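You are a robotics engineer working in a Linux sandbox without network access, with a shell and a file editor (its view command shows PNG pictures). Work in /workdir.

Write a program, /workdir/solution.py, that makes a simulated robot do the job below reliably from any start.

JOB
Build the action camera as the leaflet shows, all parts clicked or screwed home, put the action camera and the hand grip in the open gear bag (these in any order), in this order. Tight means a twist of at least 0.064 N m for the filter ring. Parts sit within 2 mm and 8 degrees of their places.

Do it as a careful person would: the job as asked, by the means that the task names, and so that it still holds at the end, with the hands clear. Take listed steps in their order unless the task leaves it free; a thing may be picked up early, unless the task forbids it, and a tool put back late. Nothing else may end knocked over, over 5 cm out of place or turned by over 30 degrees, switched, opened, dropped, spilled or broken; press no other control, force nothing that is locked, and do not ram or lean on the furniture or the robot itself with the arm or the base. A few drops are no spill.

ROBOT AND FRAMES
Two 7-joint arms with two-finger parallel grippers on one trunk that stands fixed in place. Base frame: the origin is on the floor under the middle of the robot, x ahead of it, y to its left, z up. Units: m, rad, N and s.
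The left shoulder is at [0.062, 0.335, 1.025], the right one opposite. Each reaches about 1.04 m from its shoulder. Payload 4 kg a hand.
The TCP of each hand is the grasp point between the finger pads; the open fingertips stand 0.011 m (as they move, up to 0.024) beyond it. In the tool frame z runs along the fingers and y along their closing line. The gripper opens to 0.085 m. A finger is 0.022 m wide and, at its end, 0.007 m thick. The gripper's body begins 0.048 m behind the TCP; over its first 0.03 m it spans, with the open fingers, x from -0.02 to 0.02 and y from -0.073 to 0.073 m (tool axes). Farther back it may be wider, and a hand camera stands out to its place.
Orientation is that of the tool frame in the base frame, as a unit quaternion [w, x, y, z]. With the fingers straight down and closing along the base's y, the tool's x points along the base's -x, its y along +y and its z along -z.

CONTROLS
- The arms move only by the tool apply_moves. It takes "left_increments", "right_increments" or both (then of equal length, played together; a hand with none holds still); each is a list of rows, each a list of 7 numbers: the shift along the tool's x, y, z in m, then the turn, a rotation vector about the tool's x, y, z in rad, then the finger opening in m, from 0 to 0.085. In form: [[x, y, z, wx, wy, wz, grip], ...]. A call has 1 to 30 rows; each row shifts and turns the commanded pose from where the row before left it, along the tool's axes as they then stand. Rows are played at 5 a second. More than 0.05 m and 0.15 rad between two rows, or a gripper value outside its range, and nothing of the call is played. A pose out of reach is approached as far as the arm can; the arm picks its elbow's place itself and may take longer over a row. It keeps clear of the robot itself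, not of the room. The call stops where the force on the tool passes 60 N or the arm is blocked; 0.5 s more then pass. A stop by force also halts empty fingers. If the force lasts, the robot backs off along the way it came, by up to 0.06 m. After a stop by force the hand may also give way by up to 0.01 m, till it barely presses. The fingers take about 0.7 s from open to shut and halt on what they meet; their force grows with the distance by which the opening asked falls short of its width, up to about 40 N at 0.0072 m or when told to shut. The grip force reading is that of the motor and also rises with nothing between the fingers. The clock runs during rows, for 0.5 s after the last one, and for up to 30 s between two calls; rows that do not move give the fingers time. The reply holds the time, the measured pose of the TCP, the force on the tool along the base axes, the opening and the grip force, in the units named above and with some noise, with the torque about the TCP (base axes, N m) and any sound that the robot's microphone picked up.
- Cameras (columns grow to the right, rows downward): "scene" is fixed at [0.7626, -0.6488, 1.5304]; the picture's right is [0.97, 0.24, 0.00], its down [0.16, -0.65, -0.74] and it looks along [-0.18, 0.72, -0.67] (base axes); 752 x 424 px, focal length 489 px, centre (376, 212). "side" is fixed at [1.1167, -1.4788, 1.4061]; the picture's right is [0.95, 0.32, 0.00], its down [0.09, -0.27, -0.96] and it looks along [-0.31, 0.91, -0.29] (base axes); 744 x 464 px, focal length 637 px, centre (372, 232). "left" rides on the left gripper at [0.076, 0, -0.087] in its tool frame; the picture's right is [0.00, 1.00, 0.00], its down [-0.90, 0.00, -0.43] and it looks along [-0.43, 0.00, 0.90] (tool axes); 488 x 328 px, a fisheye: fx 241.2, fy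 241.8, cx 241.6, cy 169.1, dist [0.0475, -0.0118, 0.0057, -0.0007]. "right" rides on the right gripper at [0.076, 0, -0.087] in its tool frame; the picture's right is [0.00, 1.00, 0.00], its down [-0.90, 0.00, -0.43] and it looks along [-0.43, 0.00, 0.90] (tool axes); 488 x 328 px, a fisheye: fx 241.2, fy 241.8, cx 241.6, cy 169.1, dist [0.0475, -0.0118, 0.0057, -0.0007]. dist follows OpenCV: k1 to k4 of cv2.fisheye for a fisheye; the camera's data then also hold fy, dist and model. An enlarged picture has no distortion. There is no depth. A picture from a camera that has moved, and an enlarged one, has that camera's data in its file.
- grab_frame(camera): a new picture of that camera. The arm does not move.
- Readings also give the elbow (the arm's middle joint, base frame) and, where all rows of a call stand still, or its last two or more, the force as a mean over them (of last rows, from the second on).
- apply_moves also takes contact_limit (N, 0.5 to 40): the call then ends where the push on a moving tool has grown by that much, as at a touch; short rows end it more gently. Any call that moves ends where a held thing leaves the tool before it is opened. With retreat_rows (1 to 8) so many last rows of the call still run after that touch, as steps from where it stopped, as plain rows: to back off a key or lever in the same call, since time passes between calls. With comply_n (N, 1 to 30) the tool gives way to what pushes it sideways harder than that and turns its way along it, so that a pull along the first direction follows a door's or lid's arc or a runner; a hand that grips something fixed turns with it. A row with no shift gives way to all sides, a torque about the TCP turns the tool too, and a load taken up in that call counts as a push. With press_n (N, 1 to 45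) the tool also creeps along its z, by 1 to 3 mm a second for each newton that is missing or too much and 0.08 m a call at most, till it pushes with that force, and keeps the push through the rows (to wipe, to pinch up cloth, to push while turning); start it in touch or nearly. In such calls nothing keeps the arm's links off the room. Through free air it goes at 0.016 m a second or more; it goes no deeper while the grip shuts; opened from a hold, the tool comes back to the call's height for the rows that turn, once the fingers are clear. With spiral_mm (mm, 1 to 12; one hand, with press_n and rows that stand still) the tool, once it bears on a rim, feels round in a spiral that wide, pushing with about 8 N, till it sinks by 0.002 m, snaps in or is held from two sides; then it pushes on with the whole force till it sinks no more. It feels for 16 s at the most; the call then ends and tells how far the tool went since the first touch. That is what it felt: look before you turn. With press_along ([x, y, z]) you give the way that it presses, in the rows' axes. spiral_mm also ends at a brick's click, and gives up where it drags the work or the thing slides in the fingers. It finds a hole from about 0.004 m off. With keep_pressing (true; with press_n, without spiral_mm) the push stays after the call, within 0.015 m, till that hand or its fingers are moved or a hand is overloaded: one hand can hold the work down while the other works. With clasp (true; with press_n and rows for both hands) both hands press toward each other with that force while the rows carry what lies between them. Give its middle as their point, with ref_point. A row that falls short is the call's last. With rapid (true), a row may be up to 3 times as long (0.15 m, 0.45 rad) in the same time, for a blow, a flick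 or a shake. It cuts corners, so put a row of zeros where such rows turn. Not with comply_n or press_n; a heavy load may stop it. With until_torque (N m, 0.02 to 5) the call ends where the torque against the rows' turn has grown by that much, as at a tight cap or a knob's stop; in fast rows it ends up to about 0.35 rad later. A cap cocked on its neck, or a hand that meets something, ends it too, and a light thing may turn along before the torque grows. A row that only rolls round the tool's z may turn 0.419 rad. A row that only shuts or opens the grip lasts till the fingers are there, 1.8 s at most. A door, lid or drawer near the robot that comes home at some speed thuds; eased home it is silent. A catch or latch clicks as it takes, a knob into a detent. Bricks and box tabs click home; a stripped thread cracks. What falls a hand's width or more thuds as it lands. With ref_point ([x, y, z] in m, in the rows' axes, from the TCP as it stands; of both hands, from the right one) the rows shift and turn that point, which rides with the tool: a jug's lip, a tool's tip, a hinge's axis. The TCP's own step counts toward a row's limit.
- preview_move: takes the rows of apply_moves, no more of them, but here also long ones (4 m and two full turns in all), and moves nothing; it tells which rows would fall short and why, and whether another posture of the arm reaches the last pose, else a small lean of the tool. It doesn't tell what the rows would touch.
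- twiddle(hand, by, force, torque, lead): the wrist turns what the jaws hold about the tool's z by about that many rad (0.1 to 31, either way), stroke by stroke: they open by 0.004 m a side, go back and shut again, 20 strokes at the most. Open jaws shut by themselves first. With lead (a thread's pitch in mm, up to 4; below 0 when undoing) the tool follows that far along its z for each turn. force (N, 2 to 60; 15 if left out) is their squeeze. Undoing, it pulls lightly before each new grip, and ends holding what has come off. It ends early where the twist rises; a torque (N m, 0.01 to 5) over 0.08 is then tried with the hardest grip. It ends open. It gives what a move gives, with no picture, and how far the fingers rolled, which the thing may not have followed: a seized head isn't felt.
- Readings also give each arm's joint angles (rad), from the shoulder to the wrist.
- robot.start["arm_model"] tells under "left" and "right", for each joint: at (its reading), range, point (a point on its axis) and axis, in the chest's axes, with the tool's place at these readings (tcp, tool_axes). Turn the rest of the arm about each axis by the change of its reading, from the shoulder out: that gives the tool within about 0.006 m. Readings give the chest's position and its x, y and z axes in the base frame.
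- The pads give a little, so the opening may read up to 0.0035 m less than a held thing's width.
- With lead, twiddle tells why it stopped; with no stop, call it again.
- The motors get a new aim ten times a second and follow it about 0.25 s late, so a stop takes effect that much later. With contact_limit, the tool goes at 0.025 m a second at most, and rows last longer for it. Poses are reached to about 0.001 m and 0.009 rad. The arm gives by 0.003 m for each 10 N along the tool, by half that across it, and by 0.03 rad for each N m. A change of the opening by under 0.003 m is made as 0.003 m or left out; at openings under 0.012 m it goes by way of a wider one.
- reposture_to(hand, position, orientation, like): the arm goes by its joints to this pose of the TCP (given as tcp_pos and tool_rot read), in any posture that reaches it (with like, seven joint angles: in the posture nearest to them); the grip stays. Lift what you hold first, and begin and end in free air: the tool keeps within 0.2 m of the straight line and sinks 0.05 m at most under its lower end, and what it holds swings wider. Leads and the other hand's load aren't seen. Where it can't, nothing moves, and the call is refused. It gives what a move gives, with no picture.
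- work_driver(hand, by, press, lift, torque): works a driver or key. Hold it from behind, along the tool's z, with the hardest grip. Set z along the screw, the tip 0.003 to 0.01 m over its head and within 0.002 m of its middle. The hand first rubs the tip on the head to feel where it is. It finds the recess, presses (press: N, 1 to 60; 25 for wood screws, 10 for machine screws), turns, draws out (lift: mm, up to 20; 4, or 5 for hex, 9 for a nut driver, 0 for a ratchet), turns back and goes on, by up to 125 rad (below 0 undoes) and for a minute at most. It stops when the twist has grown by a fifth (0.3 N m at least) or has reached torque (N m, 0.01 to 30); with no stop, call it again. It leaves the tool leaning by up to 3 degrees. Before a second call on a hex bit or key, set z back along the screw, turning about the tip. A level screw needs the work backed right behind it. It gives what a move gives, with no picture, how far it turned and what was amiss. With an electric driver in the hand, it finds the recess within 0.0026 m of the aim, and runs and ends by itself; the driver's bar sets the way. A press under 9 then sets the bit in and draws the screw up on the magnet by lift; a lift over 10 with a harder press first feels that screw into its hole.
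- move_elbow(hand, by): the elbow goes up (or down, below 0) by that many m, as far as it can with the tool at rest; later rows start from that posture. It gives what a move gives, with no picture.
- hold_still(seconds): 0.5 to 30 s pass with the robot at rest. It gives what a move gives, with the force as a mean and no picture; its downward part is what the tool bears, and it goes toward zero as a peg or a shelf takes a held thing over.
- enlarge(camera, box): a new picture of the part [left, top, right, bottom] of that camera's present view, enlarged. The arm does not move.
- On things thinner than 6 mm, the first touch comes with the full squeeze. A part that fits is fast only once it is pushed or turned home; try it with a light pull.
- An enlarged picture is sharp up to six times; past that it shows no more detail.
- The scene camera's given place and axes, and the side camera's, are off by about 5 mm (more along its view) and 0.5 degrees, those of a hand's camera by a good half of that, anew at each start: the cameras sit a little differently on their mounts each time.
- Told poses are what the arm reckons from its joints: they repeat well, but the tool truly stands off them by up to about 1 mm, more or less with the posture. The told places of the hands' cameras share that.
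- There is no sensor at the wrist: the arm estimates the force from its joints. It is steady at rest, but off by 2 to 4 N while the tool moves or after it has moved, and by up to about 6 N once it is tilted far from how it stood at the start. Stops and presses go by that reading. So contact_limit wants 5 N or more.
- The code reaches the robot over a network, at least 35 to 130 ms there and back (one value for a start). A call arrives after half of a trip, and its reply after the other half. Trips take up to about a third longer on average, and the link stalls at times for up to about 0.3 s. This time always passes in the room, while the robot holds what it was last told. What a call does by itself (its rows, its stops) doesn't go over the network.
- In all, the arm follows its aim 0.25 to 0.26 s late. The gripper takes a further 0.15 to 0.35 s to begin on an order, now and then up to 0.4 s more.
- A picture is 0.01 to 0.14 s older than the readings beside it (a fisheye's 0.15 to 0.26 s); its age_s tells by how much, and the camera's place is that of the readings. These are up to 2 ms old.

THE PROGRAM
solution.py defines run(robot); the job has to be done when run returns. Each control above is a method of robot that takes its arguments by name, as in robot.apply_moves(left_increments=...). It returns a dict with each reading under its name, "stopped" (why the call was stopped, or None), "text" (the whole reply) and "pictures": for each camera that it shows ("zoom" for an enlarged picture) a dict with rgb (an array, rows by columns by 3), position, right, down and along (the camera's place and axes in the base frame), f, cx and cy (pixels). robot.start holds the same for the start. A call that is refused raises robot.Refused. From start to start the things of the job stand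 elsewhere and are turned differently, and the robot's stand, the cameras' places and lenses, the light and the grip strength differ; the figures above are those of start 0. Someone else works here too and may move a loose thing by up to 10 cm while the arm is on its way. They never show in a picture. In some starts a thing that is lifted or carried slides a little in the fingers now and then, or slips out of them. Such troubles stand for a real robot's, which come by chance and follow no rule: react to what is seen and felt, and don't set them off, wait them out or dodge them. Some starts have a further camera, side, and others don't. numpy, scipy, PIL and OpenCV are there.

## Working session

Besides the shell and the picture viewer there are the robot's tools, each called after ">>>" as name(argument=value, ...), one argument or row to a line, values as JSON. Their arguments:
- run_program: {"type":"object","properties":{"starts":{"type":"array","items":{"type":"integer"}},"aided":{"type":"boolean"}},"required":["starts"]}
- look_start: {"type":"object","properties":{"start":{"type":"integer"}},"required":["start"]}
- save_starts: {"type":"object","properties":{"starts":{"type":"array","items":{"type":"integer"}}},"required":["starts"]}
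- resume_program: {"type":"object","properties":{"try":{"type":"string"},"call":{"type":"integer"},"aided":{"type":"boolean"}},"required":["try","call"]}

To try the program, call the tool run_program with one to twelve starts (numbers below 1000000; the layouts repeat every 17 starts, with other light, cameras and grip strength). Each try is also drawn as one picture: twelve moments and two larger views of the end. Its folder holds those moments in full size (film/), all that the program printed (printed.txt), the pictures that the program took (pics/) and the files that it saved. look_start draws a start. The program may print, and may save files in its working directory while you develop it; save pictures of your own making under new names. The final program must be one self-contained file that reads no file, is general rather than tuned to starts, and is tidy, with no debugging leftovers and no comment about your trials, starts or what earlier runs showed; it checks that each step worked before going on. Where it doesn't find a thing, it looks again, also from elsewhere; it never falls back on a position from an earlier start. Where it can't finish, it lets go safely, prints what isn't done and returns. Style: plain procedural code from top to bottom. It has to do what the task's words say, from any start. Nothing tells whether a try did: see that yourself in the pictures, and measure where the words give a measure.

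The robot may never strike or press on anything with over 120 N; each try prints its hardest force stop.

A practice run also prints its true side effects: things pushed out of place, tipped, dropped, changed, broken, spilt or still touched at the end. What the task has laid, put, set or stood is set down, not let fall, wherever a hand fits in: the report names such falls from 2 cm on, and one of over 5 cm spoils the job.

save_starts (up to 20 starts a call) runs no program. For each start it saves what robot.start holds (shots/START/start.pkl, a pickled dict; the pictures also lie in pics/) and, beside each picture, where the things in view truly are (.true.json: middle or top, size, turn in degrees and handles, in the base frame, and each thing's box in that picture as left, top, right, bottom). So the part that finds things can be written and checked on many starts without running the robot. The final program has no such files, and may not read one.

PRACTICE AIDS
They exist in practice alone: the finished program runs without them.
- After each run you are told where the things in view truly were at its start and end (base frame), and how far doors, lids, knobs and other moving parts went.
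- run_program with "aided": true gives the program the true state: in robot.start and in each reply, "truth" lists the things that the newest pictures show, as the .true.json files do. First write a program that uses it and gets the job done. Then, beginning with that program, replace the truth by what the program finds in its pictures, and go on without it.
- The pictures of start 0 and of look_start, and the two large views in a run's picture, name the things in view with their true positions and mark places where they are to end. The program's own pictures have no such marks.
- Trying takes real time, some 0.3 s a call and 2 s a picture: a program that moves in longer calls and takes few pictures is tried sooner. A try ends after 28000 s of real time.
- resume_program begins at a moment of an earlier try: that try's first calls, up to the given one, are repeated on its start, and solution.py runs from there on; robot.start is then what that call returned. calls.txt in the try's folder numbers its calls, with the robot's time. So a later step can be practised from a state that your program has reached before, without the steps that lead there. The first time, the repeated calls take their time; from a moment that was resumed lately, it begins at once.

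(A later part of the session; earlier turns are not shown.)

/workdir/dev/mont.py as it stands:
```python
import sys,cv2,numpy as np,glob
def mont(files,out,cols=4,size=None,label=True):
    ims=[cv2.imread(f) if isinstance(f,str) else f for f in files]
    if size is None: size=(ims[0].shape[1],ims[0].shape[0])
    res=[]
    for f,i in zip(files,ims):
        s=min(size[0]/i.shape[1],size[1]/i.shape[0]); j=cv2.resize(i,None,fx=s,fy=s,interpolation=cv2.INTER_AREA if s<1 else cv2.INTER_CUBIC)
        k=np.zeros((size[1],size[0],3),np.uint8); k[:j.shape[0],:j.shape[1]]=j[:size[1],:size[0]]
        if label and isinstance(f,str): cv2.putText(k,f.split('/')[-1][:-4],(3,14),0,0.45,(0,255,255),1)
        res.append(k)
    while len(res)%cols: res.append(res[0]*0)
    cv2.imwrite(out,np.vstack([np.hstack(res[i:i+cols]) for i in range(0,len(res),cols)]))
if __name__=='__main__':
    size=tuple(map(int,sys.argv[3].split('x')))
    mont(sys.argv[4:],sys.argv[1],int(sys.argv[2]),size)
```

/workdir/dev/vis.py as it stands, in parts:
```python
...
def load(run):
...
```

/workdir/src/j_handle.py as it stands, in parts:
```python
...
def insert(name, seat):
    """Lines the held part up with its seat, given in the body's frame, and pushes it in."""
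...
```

```bash
cd /workdir; for n in 2 42 71 81 117 134 155 172 201 215 316 336 456 470 484 582 615 655 688; do sed -n ${n}p runs/016_start38/calls.txt; done; sed -n 215,260p runs/016_start38/calls.txt | tr '\n' ';'; python3 - <<'EOF'
import pickle,numpy as np
r=pickle.load(open('/workdir/shots/0/start.pkl','rb'))
print(r['arm_model']['left'])
print(r['text'])
EOF
```

```text
2 7.5 s apply_moves
42 96.8 s enlarge
71 129.4 s enlarge
81 141.9 s apply_moves
117 181.5 s enlarge
134 213.6 s apply_moves
155 239.0 s enlarge
172 270.0 s apply_moves
201 301.8 s enlarge
215 320.6 s apply_moves
316 407.5 s apply_moves
336 454.0 s enlarge
456 573.7 s enlarge
470 591.0 s apply_moves
484 605.8 s apply_moves
582 761.2 s enlarge
615 803.6 s enlarge
655 847.2 s enlarge
688 908.9 s apply_moves
215 320.6 s apply_moves;216 324.5 s apply_moves;217 324.5 s enlarge;218 326.1 s apply_moves;219 327.7 s apply_moves;220 328.4 s apply_moves;221 329.2 s apply_moves;222 329.3 s enlarge;223 330.4 s apply_moves;224 331.2 s apply_moves;225 331.9 s apply_moves;226 332.9 s apply_moves;227 333.6 s apply_moves;228 334.6 s apply_moves;229 335.9 s apply_moves;230 336.9 s apply_moves;231 337.7 s apply_moves;232 337.8 s enlarge;233 339.0 s apply_moves;234 339.7 s apply_moves;235 340.5 s apply_moves;236 341.3 s apply_moves;237 342.1 s apply_moves;238 342.8 s apply_moves;239 344.2 s apply_moves;240 345.1 s apply_moves;241 345.9 s apply_moves;242 346.7 s apply_moves;243 347.5 s apply_moves;244 348.2 s apply_moves;245 349.2 s apply_moves;246 349.9 s apply_moves;247 350.7 s apply_moves;248 350.8 s enlarge;249 351.9 s apply_moves;250 352.6 s apply_moves;251 353.4 s apply_moves;252 354.2 s apply_moves;253 355.1 s apply_moves;254 355.8 s apply_moves;255 357.3 s apply_moves;256 358.2 s apply_moves;257 359.0 s apply_moves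;258 359.8 s apply_moves;259 359.9 s enlarge;260 360.9 s apply_moves;{'at': [0.35483, 0.10297, -0.2693, 1.37602, 0.02723, 1.66661, 2.522], 'range': [[-3.05433, 3.05433], [-2.19911, 2.19911], [-3.05433, 3.05433], [0.03491, 2.53073], [-3.05433, 3.05433], [-2.04204, 2.04204], [-3.05433, 3.05433]], 'point': [[0.06, 0.33, -0.1284], [0.0619, 0.335, 0.0], [0.0844, 0.3335, 0.2093], [0.1009, 0.3208, 0.4187], [0.2661, 0.1951, 0.4388], [0.3518, 0.1336, 0.4489], [0.3516, 0.1335, 0.2814]], 'axis': [[0.0, 0.0, -1.0], [0.3475, 0.9377, 0.0], [0.0964, -0.0357, 0.9947], [0.583, 0.812, -0.0274], [0.8101, -0.5785, 0.0953], [0.5811, 0.8138, -0.0003], [-0.0004, -0.0001, -1.0]], 'slides': [False, False, False, False, False, False, False], 'tcp': [0.3516, 0.1335, 0.1394], 'tool_axes': [[-1.0, 0.0005, 0.0004], [0.0005, 1.0, -0.0001], [-0.0004, -0.0001, -1.0]]}
time: 0.0
left_tcp_pos: [0.3517, 0.1336, 1.1642]
left_tool_rot: [0.0, 0.0, 1.0, 0.0]
left_ft_force: [0.0, 0.0, 0.0]
left_ft_torque: [0.0, 0.0, 0.0]
left_gripper_width: 0.0853
left_finger_force: 0.0
left_joint angles: [0.354, 0.103, -0.269, 1.375, 0.028, 1.667, 2.522]
left_elbow: [0.101, 0.321, 1.4439]
right_tcp_pos: [0.3436, -0.1522, 1.1728]
right_tool_rot: [0.0, -0.001, 1.0, 0.001]
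right_ft_force: [0.0, 0.0, 0.0]
right_ft_torque: [0.0, 0.0, 0.0]
right_gripper_width: 0.0853
right_finger_force: 0.0
right_joint angles: [0.562, 0.052, 0.007, 1.4, -0.002, 1.688, 2.588]
right_elbow: [0.0819, -0.323, 1.4448]
chest position: [0.0001, 0.0, 1.0248]
chest axes: [[1.0, 0.0, 0.0], [0.0, 1.0, 0.0], [0.0, 0.0, 1.0]]
```

```bash
cd /workdir; ls runs/016_start38/film runs/016_start38/pics/000*; ls shots | head -30; python3 - <<'EOF'
import sys; sys.path.insert(0,'dev')
from mont import mont
import glob
fs=[f for s in (0,4,10,7) for f in glob.glob(f'/workdir/shots/{s}/pics/*side.png')]
print(fs)
fs=sorted(glob.glob('/workdir/shots/*/pics/*side.png'))[:5]+sorted(glob.glob('/workdir/runs/016_start38/film/*'))[-1:]
print(fs)
mont(fs,'/tmp/v.png',2,(744,464))
EOF
```

```text
runs/016_start38/pics/000_left.json
runs/016_start38/pics/000_left.png
runs/016_start38/pics/000_right.json
runs/016_start38/pics/000_right.png
runs/016_start38/pics/000_scene.json
runs/016_start38/pics/000_scene.png
runs/016_start38/pics/000_side.json
runs/016_start38/pics/000_side.png

runs/016_start38/film:
00_0s.png
01_47s.png
02_73s.png
03_122s.png
04_173s.png
05_225s.png
06_311s.png
07_384s.png
08_530s.png
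09_733s.png
10_815s.png
11_925s.png
0
1
10
11
12
13
14
15
16
2
3
4
5
6
7
8
9
['/workdir/shots/0/pics/000_side.png', '/workdir/shots/4/pics/000_side.png', '/workdir/shots/10/pics/000_side.png', '/workdir/shots/7/pics/000_side.png']
['/workdir/shots/0/pics/000_side.png', '/workdir/shots/1/pics/000_side.png', '/workdir/shots/10/pics/000_side.png', '/workdir/shots/11/pics/000_side.png', '/workdir/shots/12/pics/000_side.png', '/workdir/runs/016_start38/film/11_925s.png']
```

View /tmp/v.png

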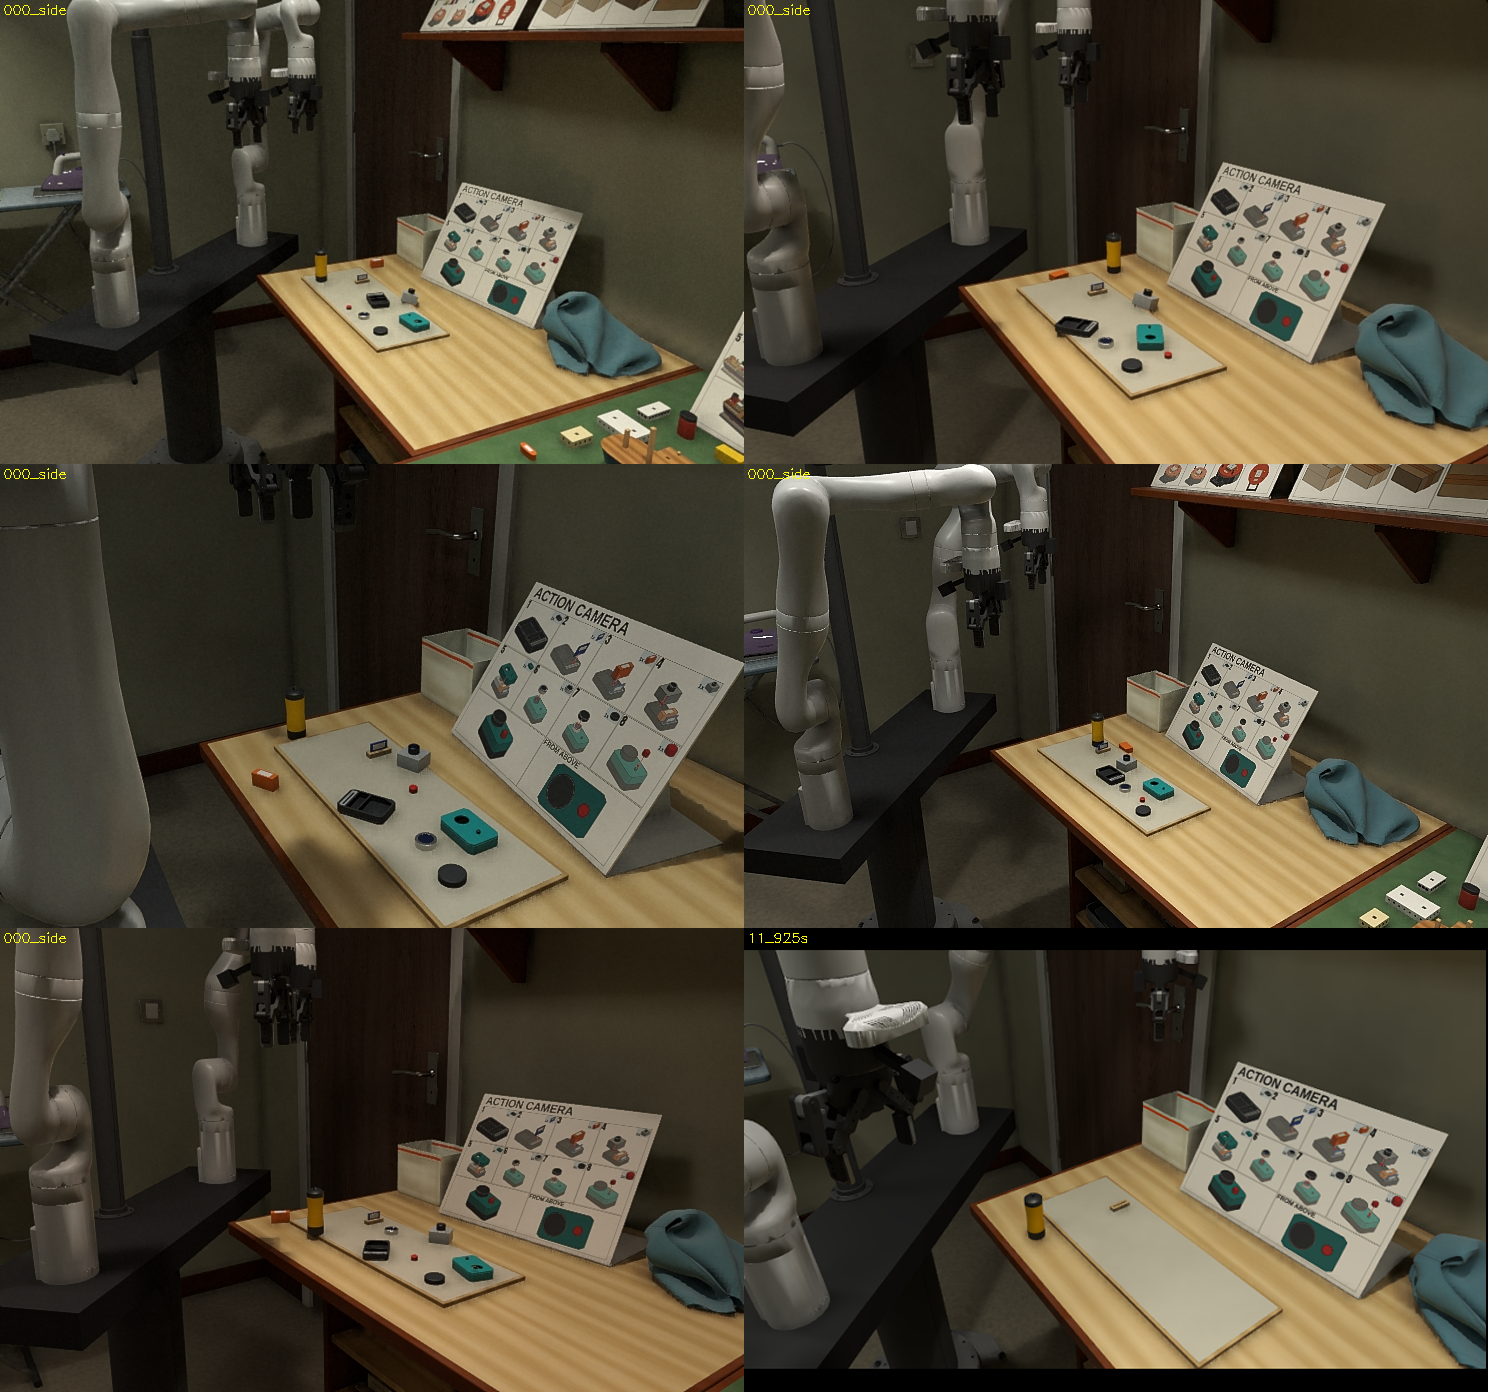

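```bash
cd /workdir; cat > dev/shelf.py <<'EOF'
import sys,json,glob,cv2,numpy as np
sys.path.insert(0,'/workdir/dev')
from mont import mont
ims=[]
for s in range(17):
    f=f'/workdir/shots/{s}/pics/000_side.png'
    im=cv2.imread(f)
    if im is None: continue
    c=json.load(open(f[:-4]+'.json')); T=json.load(open(f[:-4]+'.true.json'))
    T=T if isinstance(T,list) else T.get('things',T)
    print(s,c['position'],[ (t['name'][:9],t['centre'],t.get('yaw')) for t in T if any(k in t['name'] for k in('board','lever','bag','leaf'))])
    im=(255*(im/255.)**0.55).astype('uint8')[:150,300:744].copy(); cv2.putText(im,str(s),(3,14),0,0.5,(0,255,255),1); ims.append(im)
mont(ims,'/tmp/v.png',3,(444,150))
EOF
python3 dev/shelf.py
```

```text
0 [1.1167, -1.4788, 1.4061] [('open gear', [0.654, 0.35, 0.794], None)]
1 [0.8926, -1.1564, 1.2933] [('open gear', [0.619, 0.315, 0.794], None)]
2 [0.1721, 0.7549, 1.1086] [('open gear', [0.71, 0.185, 0.794], None), ('small wor', [0.4, -0.05, 0.749], -90.0), ('camera le', [0.724, -0.146, 0.873], -88.0)]
3 [0.7223, -0.8548, 1.0789] [('open gear', [0.69, 0.315, 0.794], None), ('small wor', [0.639, -0.071, 0.749], -46.0)]
4 [-0.2527, 0.112, 1.1649] [('open gear', [0.654, 0.28, 0.794], None), ('small wor', [0.601, -0.106, 0.749], -45.0)]
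5 [0.0438, -0.7648, 1.1016] [('open gear', [0.71, 0.185, 0.794], None), ('small wor', [0.407, -0.052, 0.749], -88.0), ('camera le', [0.657, -0.135, 0.873], -95.0)]
6 [-0.1793, 0.1937, 1.1236] [('open gear', [0.725, 0.28, 0.794], None), ('small wor', [0.674, -0.104, 0.749], -44.0)]
7 [0.0042, 0.7127, 1.2292] [('open gear', [0.71, 0.185, 0.794], None), ('camera le', [0.669, -0.114, 0.873], -90.0), ('small wor', [0.4, -0.05, 0.749], -90.0)]
8 [0.9744, -0.8917, 1.246] [('open gear', [0.725, 0.28, 0.794], None)]
9 [0.6665, -0.8626, 1.1021] [('open gear', [0.654, 0.28, 0.794], None), ('small wor', [0.601, -0.106, 0.749], -45.0)]
10 [0.0713, -0.7288, 1.267] [('open gear', [0.81, 0.185, 0.794], None)]
11 [0.9124, -1.4376, 1.5478] [('open gear', [0.725, 0.35, 0.794], None)]
12 [0.7497, -1.2747, 1.1885] [('open gear', [0.654, 0.28, 0.794], None)]
13 [0.96, -1.4796, 1.4547] [('open gear', [0.69, 0.315, 0.794], None)]
14 [1.2328, -1.3631, 1.6129] [('open gear', [0.69, 0.315, 0.794], None), ('small wor', [0.636, -0.071, 0.749], -45.0)]
15 [1.102, -0.7855, 1.0806] [('open gear', [0.69, 0.244, 0.794], None)]
16 [0.9088, -1.2302, 1.1983] [('open gear', [0.69, 0.315, 0.794], None)]
```

View /tmp/v.png

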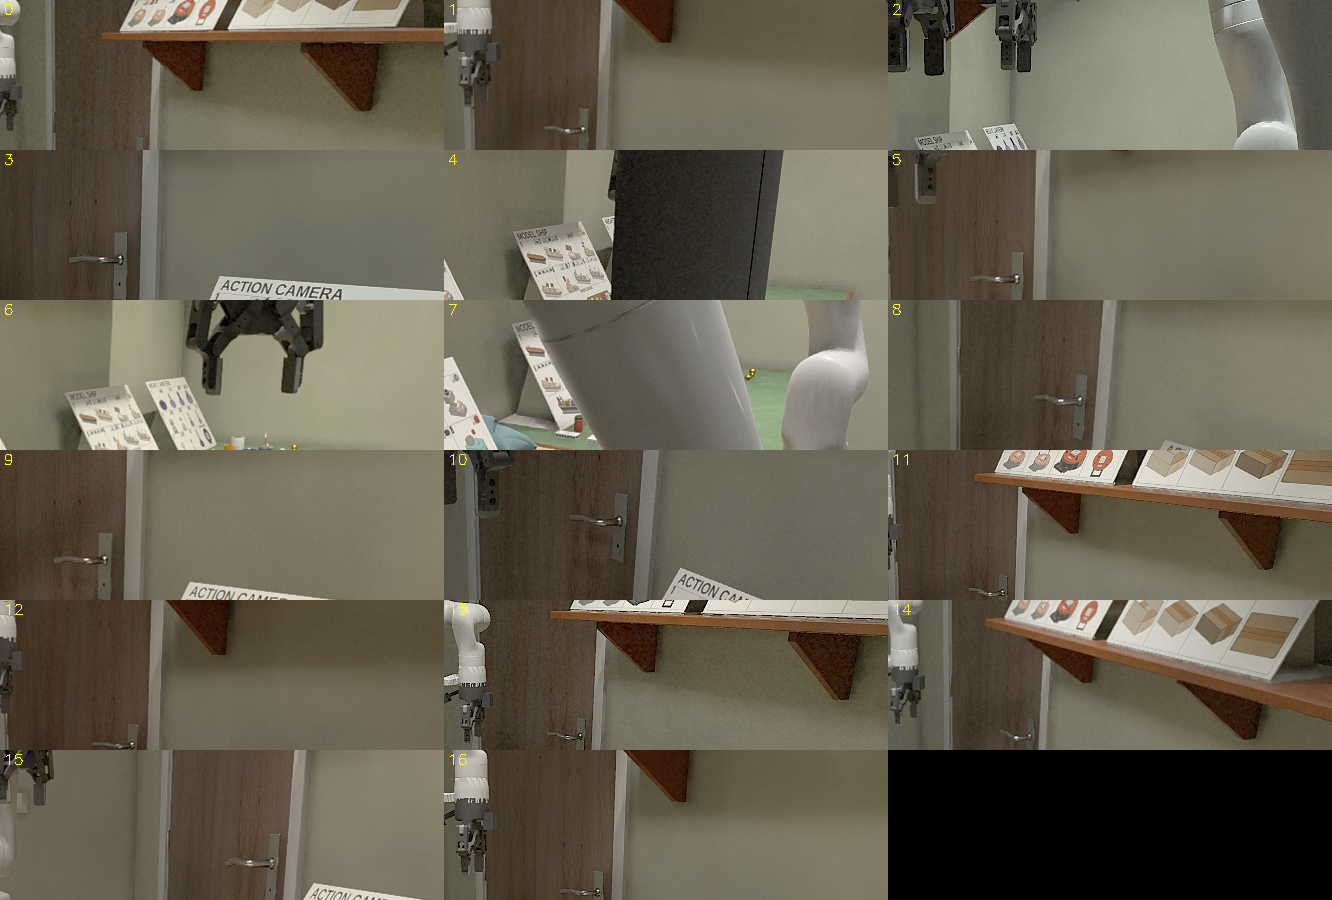

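```bash
cd /workdir; cat > dev/shelf2.py <<'EOF'
import json,numpy as np
def ray(s,u,v):
    f=f'/workdir/shots/{s}/pics/000_side'; c=json.load(open(f+'.json')); T=json.load(open(f+'.true.json')); T=T if isinstance(T,list) else T.get('things',T)
    b=np.array([t['centre'] for t in T if 'bag' in t['name']][0])*(1,1,0)
    u=u%444+300; v=v%150
    d=np.array(c['along'])+(u-c['cx'])/c['f']*np.array(c['right'])+(v-c['cy'])/c['f']*np.array(c['down'])
    a=np.radians(45); R=np.array([[np.cos(a),np.sin(a),0],[-np.sin(a),np.cos(a),0],[0,0,1]])
    return R@(np.array(c['position'])-b),R@d/np.linalg.norm(d)
def tri(obs):
    A=0;B=0
    for o in obs:
        p,d=ray(*o); M=np.eye(3)-np.outer(d,d); A=A+M; B=B+M@p
    x=np.linalg.solve(A,B); return x.round(3),[round(float(np.linalg.norm(np.cross(x-ray(*o)[0],ray(*o)[1]))),3) for o in obs]
print('corner (toward wall, left, z)',tri([(0,102,39),(11,976,482),(13,551,618),(14,986,626)]))
print('bracket tip',tri([(0,202,90),(1,671,41),(11,1078,533),(12,226,655),(13,654,672),(14,1091,683),(16,685,801)]))
print('bracket front',tri([(0,146,44),(11,1023,491),(13,600,626),(14,1030,642)]))
print('bracket2 tip',tri([(0,371,110),(11,1272,569),(13,848,699),(14,1255,739)]))
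EOF
python3 dev/shelf2.py; python3 - <<'EOF'
import sys; sys.path.insert(0,'/workdir/dev')
import pickle,numpy as np
meta,fits=pickle.load(open('/workdir/runs/016_start38/fits.pkl','rb'))
for m in meta[:14]+meta[-5:]:
    t=m['tool']; w=t[:3,3]-0.3095*t[:3,2]; d=w-(0.654,0.28,0); print(m['n'],m['hand'],t[:3,3].round(3),'wrist',w.round(3),'toward wall %.3f left %.3f'%((d[0]+d[1])*.7071,(d[1]-d[0])*.7071))
EOF
```

```text
corner (toward wall, left, z) (array([-0.097,  0.003,  1.404]), [0.014, 0.005, 0.006, 0.015])
bracket tip (array([ 0.159, -0.12 ,  1.262]), [0.016, 0.004, 0.003, 0.008, 0.004, 0.016, 0.01])
bracket front (array([-0.035, -0.124,  1.386]), [0.017, 0.008, 0.004, 0.009])
bracket2 tip (array([ 0.16 , -0.69 ,  1.264]), [0.012, 0.003, 0.005, 0.013])
1 right [ 0.374 -0.156  1.058] wrist [ 0.311 -0.191  1.358] toward wall -0.576 left -0.090
2 right [ 0.539 -0.177  1.056] wrist [ 0.386 -0.229  1.32 ] toward wall -0.550 left -0.170
3 left [0.373 0.156 1.057] wrist [0.31  0.193 1.358] toward wall -0.305 left 0.182
4 left [0.532 0.247 1.056] wrist [0.372 0.277 1.319] toward wall -0.202 left 0.197
5 left [ 0.571 -0.052  0.902] wrist [ 0.571 -0.051  1.212] toward wall -0.293 left -0.176
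6 left [ 0.571 -0.052  0.902] wrist [ 0.571 -0.051  1.212] toward wall -0.293 left -0.176
7 left [ 0.571 -0.052  0.902] wrist [ 0.571 -0.051  1.212] toward wall -0.293 left -0.176
8 left [ 0.571 -0.052  0.902] wrist [ 0.571 -0.051  1.212] toward wall -0.293 left -0.176
9 right [0.528 0.098 0.903] wrist [0.528 0.097 1.212] toward wall -0.218 left -0.040
10 right [0.528 0.098 0.903] wrist [0.528 0.097 1.212] toward wall -0.218 left -0.040
11 right [0.528 0.098 0.903] wrist [0.528 0.097 1.212] toward wall -0.218 left -0.040
12 right [0.528 0.098 0.903] wrist [0.528 0.097 1.212] toward wall -0.218 left -0.040
13 right [ 0.519 -0.113  0.874] wrist [ 0.519 -0.113  1.183] toward wall -0.373 left -0.183
14 right [ 0.519 -0.112  0.874] wrist [ 0.519 -0.113  1.183] toward wall -0.373 left -0.182
98 right [0.559 0.179 1.022] wrist [0.437 0.054 1.277] toward wall -0.313 left -0.007
99 right [ 0.523 -0.101  0.888] wrist [ 0.522 -0.101  1.198] toward wall -0.362 left -0.176
100 left [ 0.547 -0.088  0.828] wrist [ 0.546 -0.088  1.137] toward wall -0.336 left -0.184
101 left [0.658 0.281 0.927] wrist [0.658 0.282 1.236] toward wall 0.004 left -0.001
102 left [0.658 0.281 0.818] wrist [0.659 0.279 1.127] toward wall 0.003 left -0.004
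```

```bash
cd /workdir; sed -n '/^def run/,$p' runs/005_start4/solution.py | cut -c1-200 | head -40; cut -c1-170 runs/005_start4/printed.txt | head -70
```

```text
def run(robot):
    note(robot.start)
    h='right'
    move(robot,h,[0.54,-0.2,0.82],down(0),0.03)
    for i in range(4): raw(robot,h,[[0,0,0,0,0,0,0.03]],'zero')
    for i in range(2):
        r=note(robot.hold_still(seconds=1)); print(r[h+'_tcp_pos'],r[h+'_tool_rot'],r[h+'_ft_force'])
    for i in range(6): raw(robot,h,[[0.0003,0,0,0,0,0,0.03]],'x .3')
    for i in range(6): raw(robot,h,[[0,0.001,0,0,0,0,0.03]],'y 1')
    for i in range(6): raw(robot,h,[[0,0,0.002,0,0,0,0.03]],'z 2')
    for i in range(3): raw(robot,h,[[0,0,-0.004,0,0,0,0.03]]+[[0,0,0,0,0,0,0.03]]*4,'z -4 +still')
    for i in range(3): raw(robot,h,[[0,0,0.001,0,0,0,0.03]]*4,'z 4 slow')
    for i in range(3): raw(robot,h,[[0,0,-0.001,0,0,0,0.03]]*4,'z -4 lim',contact_limit=6)
    for i in range(3): raw(robot,h,[[0,0,0,0,0,0.003,0.03]],'rz .17')
    move(robot,h,[0.56,-0.22,0.79],down(0),0.0)
    r=raw(robot,h,[[0,0,0.003,0,0,0,0]]*15,'touch',contact_limit=6); print(r['text'])
    r=note(robot.hold_still(seconds=1)); print(r[h+'_tcp_pos'],r[h+'_tool_rot'],r[h+'_ft_force'])
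    r=raw(robot,h,[[0,0,0,0,0,0,0]]*5,'press',press_n=15); print(r['text'])
    r=note(robot.hold_still(seconds=1)); print(r[h+'_tcp_pos'],r[h+'_tool_rot'],r[h+'_ft_force'])
    r=raw(robot,h,[[0,0,0,0,0,0,0]]*10,'press',press_n=30)
    r=raw(robot,h,[[0,0,-0.02,0,0,0,0]],'up')
    for w in (0.014,0.029,0.036,0.048,0.06,0.085):
        raw(robot,h,[[0,0,0,0,0,0,w]],'g')
        r=raw(robot,h,[[0,0,0.003,0,0,0,w]]*15,'touch',contact_limit=6)
        r=raw(robot,h,[[0,0,-0.02,0,0,0,w]],'up')
    r=robot.preview_move(right_increments=[[0,0,0,0,0,-2.0,0.05]]); print(r)
    r=robot.preview_move(right_increments=[[0,0,0,0,0,2.0,0.05]]); print(r)
    r=robot.preview_move(right_increments=[[-0.6,0,0,0,0,0,0.05]]); print(r)
move err mm [-0.5 -0.2 -0.8] deg [ 0.    0.23 -0.11] None [] [-0.21  0.88 -0.82  1.62  0.74  0.99  2.28] 2.3
zero d mm [ 0.  -0.2  0.5] deg [-0.   -0.11 -0.  ] at [ 539.5 -200.4  819.7] [-1.3, -1.5, 3.3] None 3.1 0.03
zero d mm [0.1 0.  0. ] deg [0. 0. 0.] at [ 539.6 -200.4  819.7] [-1.3, -1.5, 3.3] None 3.8 0.03
zero d mm [ 0.   0.  -0.1] deg [0. 0. 0.] at [ 539.6 -200.4  819.6] [-1.4, -1.5, 3.3] None 4.6 0.03
zero d mm [0.  0.  0.1] deg [0. 0. 0.] at [ 539.6 -200.4  819.7] [-1.5, -1.6, 3.2] None 5.3 0.03
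[0.5396, -0.2004, 0.8196] [-0.001, 0.001, 1.0, 0.0] [-1.3, -1.6, 3.3]
[0.5396, -0.2004, 0.8197] [-0.001, 0.001, 1.0, 0.0] [-1.3, -1.5, 3.3]
x .3 d mm [0. 0. 0.] deg [0. 0. 0.] at [ 539.6 -200.4  819.7] [-1.4, -1.7, 3.3] None 9.2 0.03
x .3 d mm [ 0.   0.  -0.1] deg [0. 0. 0.] at [ 539.6 -200.4  819.6] [-1.5, -1.7, 3.1] None 9.9 0.03
x .3 d mm [0.  0.  0.1] deg [0. 0. 0.] at [ 539.6 -200.4  819.7] [-1.5, -1.6, 3.2] None 10.7 0.03
x .3 d mm [-1.3  0.7  0. ] deg [0. 0. 0.] at [ 538.3 -199.7  819.7] [0.7, -1.6, 2.8] None 11.4 0.03
x .3 d mm [ 0.   0.  -0.1] deg [0. 0. 0.] at [ 538.3 -199.7  819.6] [0.7, -1.6, 2.7] None 12.1 0.03
x .3 d mm [0. 0. 0.] deg [0. 0. 0.] at [ 538.3 -199.7  819.6] [0.7, -1.5, 2.8] None 12.9 0.03
y 1 d mm [-0.4  0.9 -0.1] deg [0. 0. 0.] at [ 537.9 -198.8  819.5] [0.8, -2.2, 2.6] None 13.6 0.03
y 1 d mm [-0.6  0.9  0.1] deg [0. 0. 0.] at [ 537.3 -197.9  819.6] [0.5, -2.2, 2.7] None 14.4 0.03
y 1 d mm [ 0.9  0.4 -0.1] deg [0. 0. 0.] at [ 538.2 -197.5  819.5] [0.3, -2.3, 2.8] None 15.1 0.03
y 1 d mm [-0.4  0.8 -0.3] deg [0. 0. 0.] at [ 537.8 -196.7  819.2] [1.1, -2.4, 2.7] None 15.8 0.03
y 1 d mm [0.5 1.7 0.4] deg [0. 0. 0.] at [ 538.3 -195.   819.6] [0.8, -1.7, 2.5] None 16.6 0.03
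y 1 d mm [-0.7  1.1 -0.2] deg [0. 0. 0.] at [ 537.6 -193.9  819.4] [1.0, -1.7, 3.0] None 17.3 0.03
z 2 d mm [ 0.2 -0.2 -2.1] deg [0. 0. 0.] at [ 537.8 -194.1  817.3] [0.3, -1.7, 3.6] None 18.1 0.03
z 2 d mm [-0.1 -0.1 -1.5] deg [0. 0. 0.] at [ 537.7 -194.2  815.8] [0.2, -1.1, 3.2] None 18.8 0.03
z 2 d mm [ 0.4  0.1 -2.5] deg [0. 0. 0.] at [ 538.1 -194.1  813.3] [-0.3, -0.6, 3.5] None 19.5 0.03
z 2 d mm [ 0.1  0.3 -1.9] deg [0. 0. 0.] at [ 538.2 -193.8  811.4] [-0.5, -0.3, 2.8] None 20.3 0.03
z 2 d mm [-0.2  0.3 -2.2] deg [0. 0. 0.] at [ 538.  -193.5  809.2] [0.3, -0.6, 3.7] None 21.0 0.03
z 2 d mm [-0.1  0.  -2.1] deg [0. 0. 0.] at [ 537.9 -193.5  807.1] [-0.1, -0.9, 3.3] None 21.8 0.03
z -4 +still d mm [ 0.2 -0.5  4.6] deg [0. 0. 0.] at [ 538.1 -194.   811.7] [0.0, -0.9, 1.9] None 23.3 0.03
z -4 +still d mm [-0.3  0.   3.9] deg [0. 0. 0.] at [ 537.8 -194.   815.6] [-0.7, -0.9, 0.1] None 24.9 0.03
z -4 +still d mm [-0.4 -0.1  4.2] deg [0. 0. 0.] at [ 537.4 -194.1  819.8] [-1.0, -0.8, -1.1] None 26.4 0.03
z 4 slow d mm [ 0.1  0.1 -4.7] deg [0. 0. 0.] at [ 537.5 -194.   815.1] [0.0, -0.1, 2.4] None 27.7 0.03
z 4 slow d mm [ 0.   0.2 -3.4] deg [0. 0. 0.] at [ 537.5 -193.8  811.7] [-0.5, -0.6, 3.0] None 29.1 0.03
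z 4 slow d mm [ 0.3 -0.1 -3.5] deg [0. 0. 0.] at [ 537.8 -193.9  808.2] [-0.6, 0.0, 3.3] None 30.4 0.03
z -4 lim d mm [-0.3  0.   3.4] deg [0. 0. 0.] at [ 537.5 -193.9  811.6] [-0.9, -0.8, 1.6] None 31.8 0.03
z -4 lim d mm [ 0.4 -0.4  4.5] deg [0. 0. 0.] at [ 537.9 -194.3  816.1] [0.4, -0.4, 0.8] None 33.1 0.03
z -4 lim d mm [-0.3  0.1  3.8] deg [0. 0. 0.] at [ 537.6 -194.2  819.9] [0.2, -0.5, 0.9] None 34.5 0.03
rz .17 d mm [-0.1  0.  -0.1] deg [0. 0. 0.] at [ 537.5 -194.2  819.8] [0.1, -0.6, 1.1] None 35.2 0.03
rz .17 d mm [ 0.   0.  -0.1] deg [0. 0. 0.] at [ 537.5 -194.2  819.7] [0.3, -0.4, 0.9] None 35.9 0.03
rz .17 d mm [0. 0. 0.] deg [-0.    0.   -0.46] at [ 537.5 -194.2  819.7] [0.3, -0.1, 0.9] None 36.7 0.03
move err mm [ 0.3  0.  -0.4] deg [0. 0. 0.] None [] [-0.23  0.94 -0.79  1.58  0.78  0.96  2.32] 38.1
touch d mm [ -0.4   0.5 -25.8] deg [0. 0. 0.] at [ 559.9 -219.5  763.8] [-0.1, 0.4, 4.0] stopped in row 11 (right hand): the force on the tool changed by as much as was a
time: 41.0
left_tcp_pos: [0.4288, 0.1657, 1.0819]
left_tool_rot: [0.001, 0.001, 1.0, -0.001]
left_ft_force: [-0.1, -0.2, 0.4]
left_ft_torque: [0.05, 0.07, 0.06]
left_gripper_width: 0.0851
left_finger_force: 0.1
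left_joint angles: [-0.005, 0.265, -0.56, 1.477, 0.141, 1.438, 2.585]
left_elbow: [0.1671, 0.3371, 1.432]
right_tcp_pos: [0.5599, -0.2195, 0.7638]
right_tool_rot: [0.0, 0.0, 1.0, 0.0]
right_ft_force: [-0.1, 0.4, 4.0]
right_ft_torque: [-0.21, 0.2, 0.1]
right_gripper_width: 0.0
right_finger_force: 35.9
right_joint angles: [-0.213, 0.979, -0.757, 1.593, 0.808, 0.909, 2.297]
right_elbow: [0.397, -0.4101, 1.263]
right joints allow a turn about the tool's z of: [6.283, -0.873]
chest position: [-0.0002, 0.0001, 1.0247]
chest axes: [[1.0, 0.0, 0.0], [0.0, 1.0, 0.0], [0.0, 0.0, 1.0]]
stopped in row 11 (right hand): the force on the tool changed by as much as was asked; the commanded pose now lies on the row's line, as far along as the tool got
[0.5602, -0.2196, 0.7638] [0.0, 0.0, 1.0, 0.0] [0.7, 0.3, 3.1]
press d mm [0. 0. 0.] deg [-0.11  0.    0.  ] at [ 560.2 -219.6  763.8] [-2.9, -0.9, 14.8] None 44.1 0.0
time: 44.1
left_tcp_pos: [0.4286, 0.1658, 1.082]
left_tool_rot: [0.001, 0.001, 1.0, -0.001]
left_ft_force: [-0.1, -0.1, 0.3]
left_mean force: [-0.11, -0.14, 0.23]
left_ft_torque: [0.03, 0.06, 0.06]
left_gripper_width: 0.0851
left_finger_force: 0.2
```

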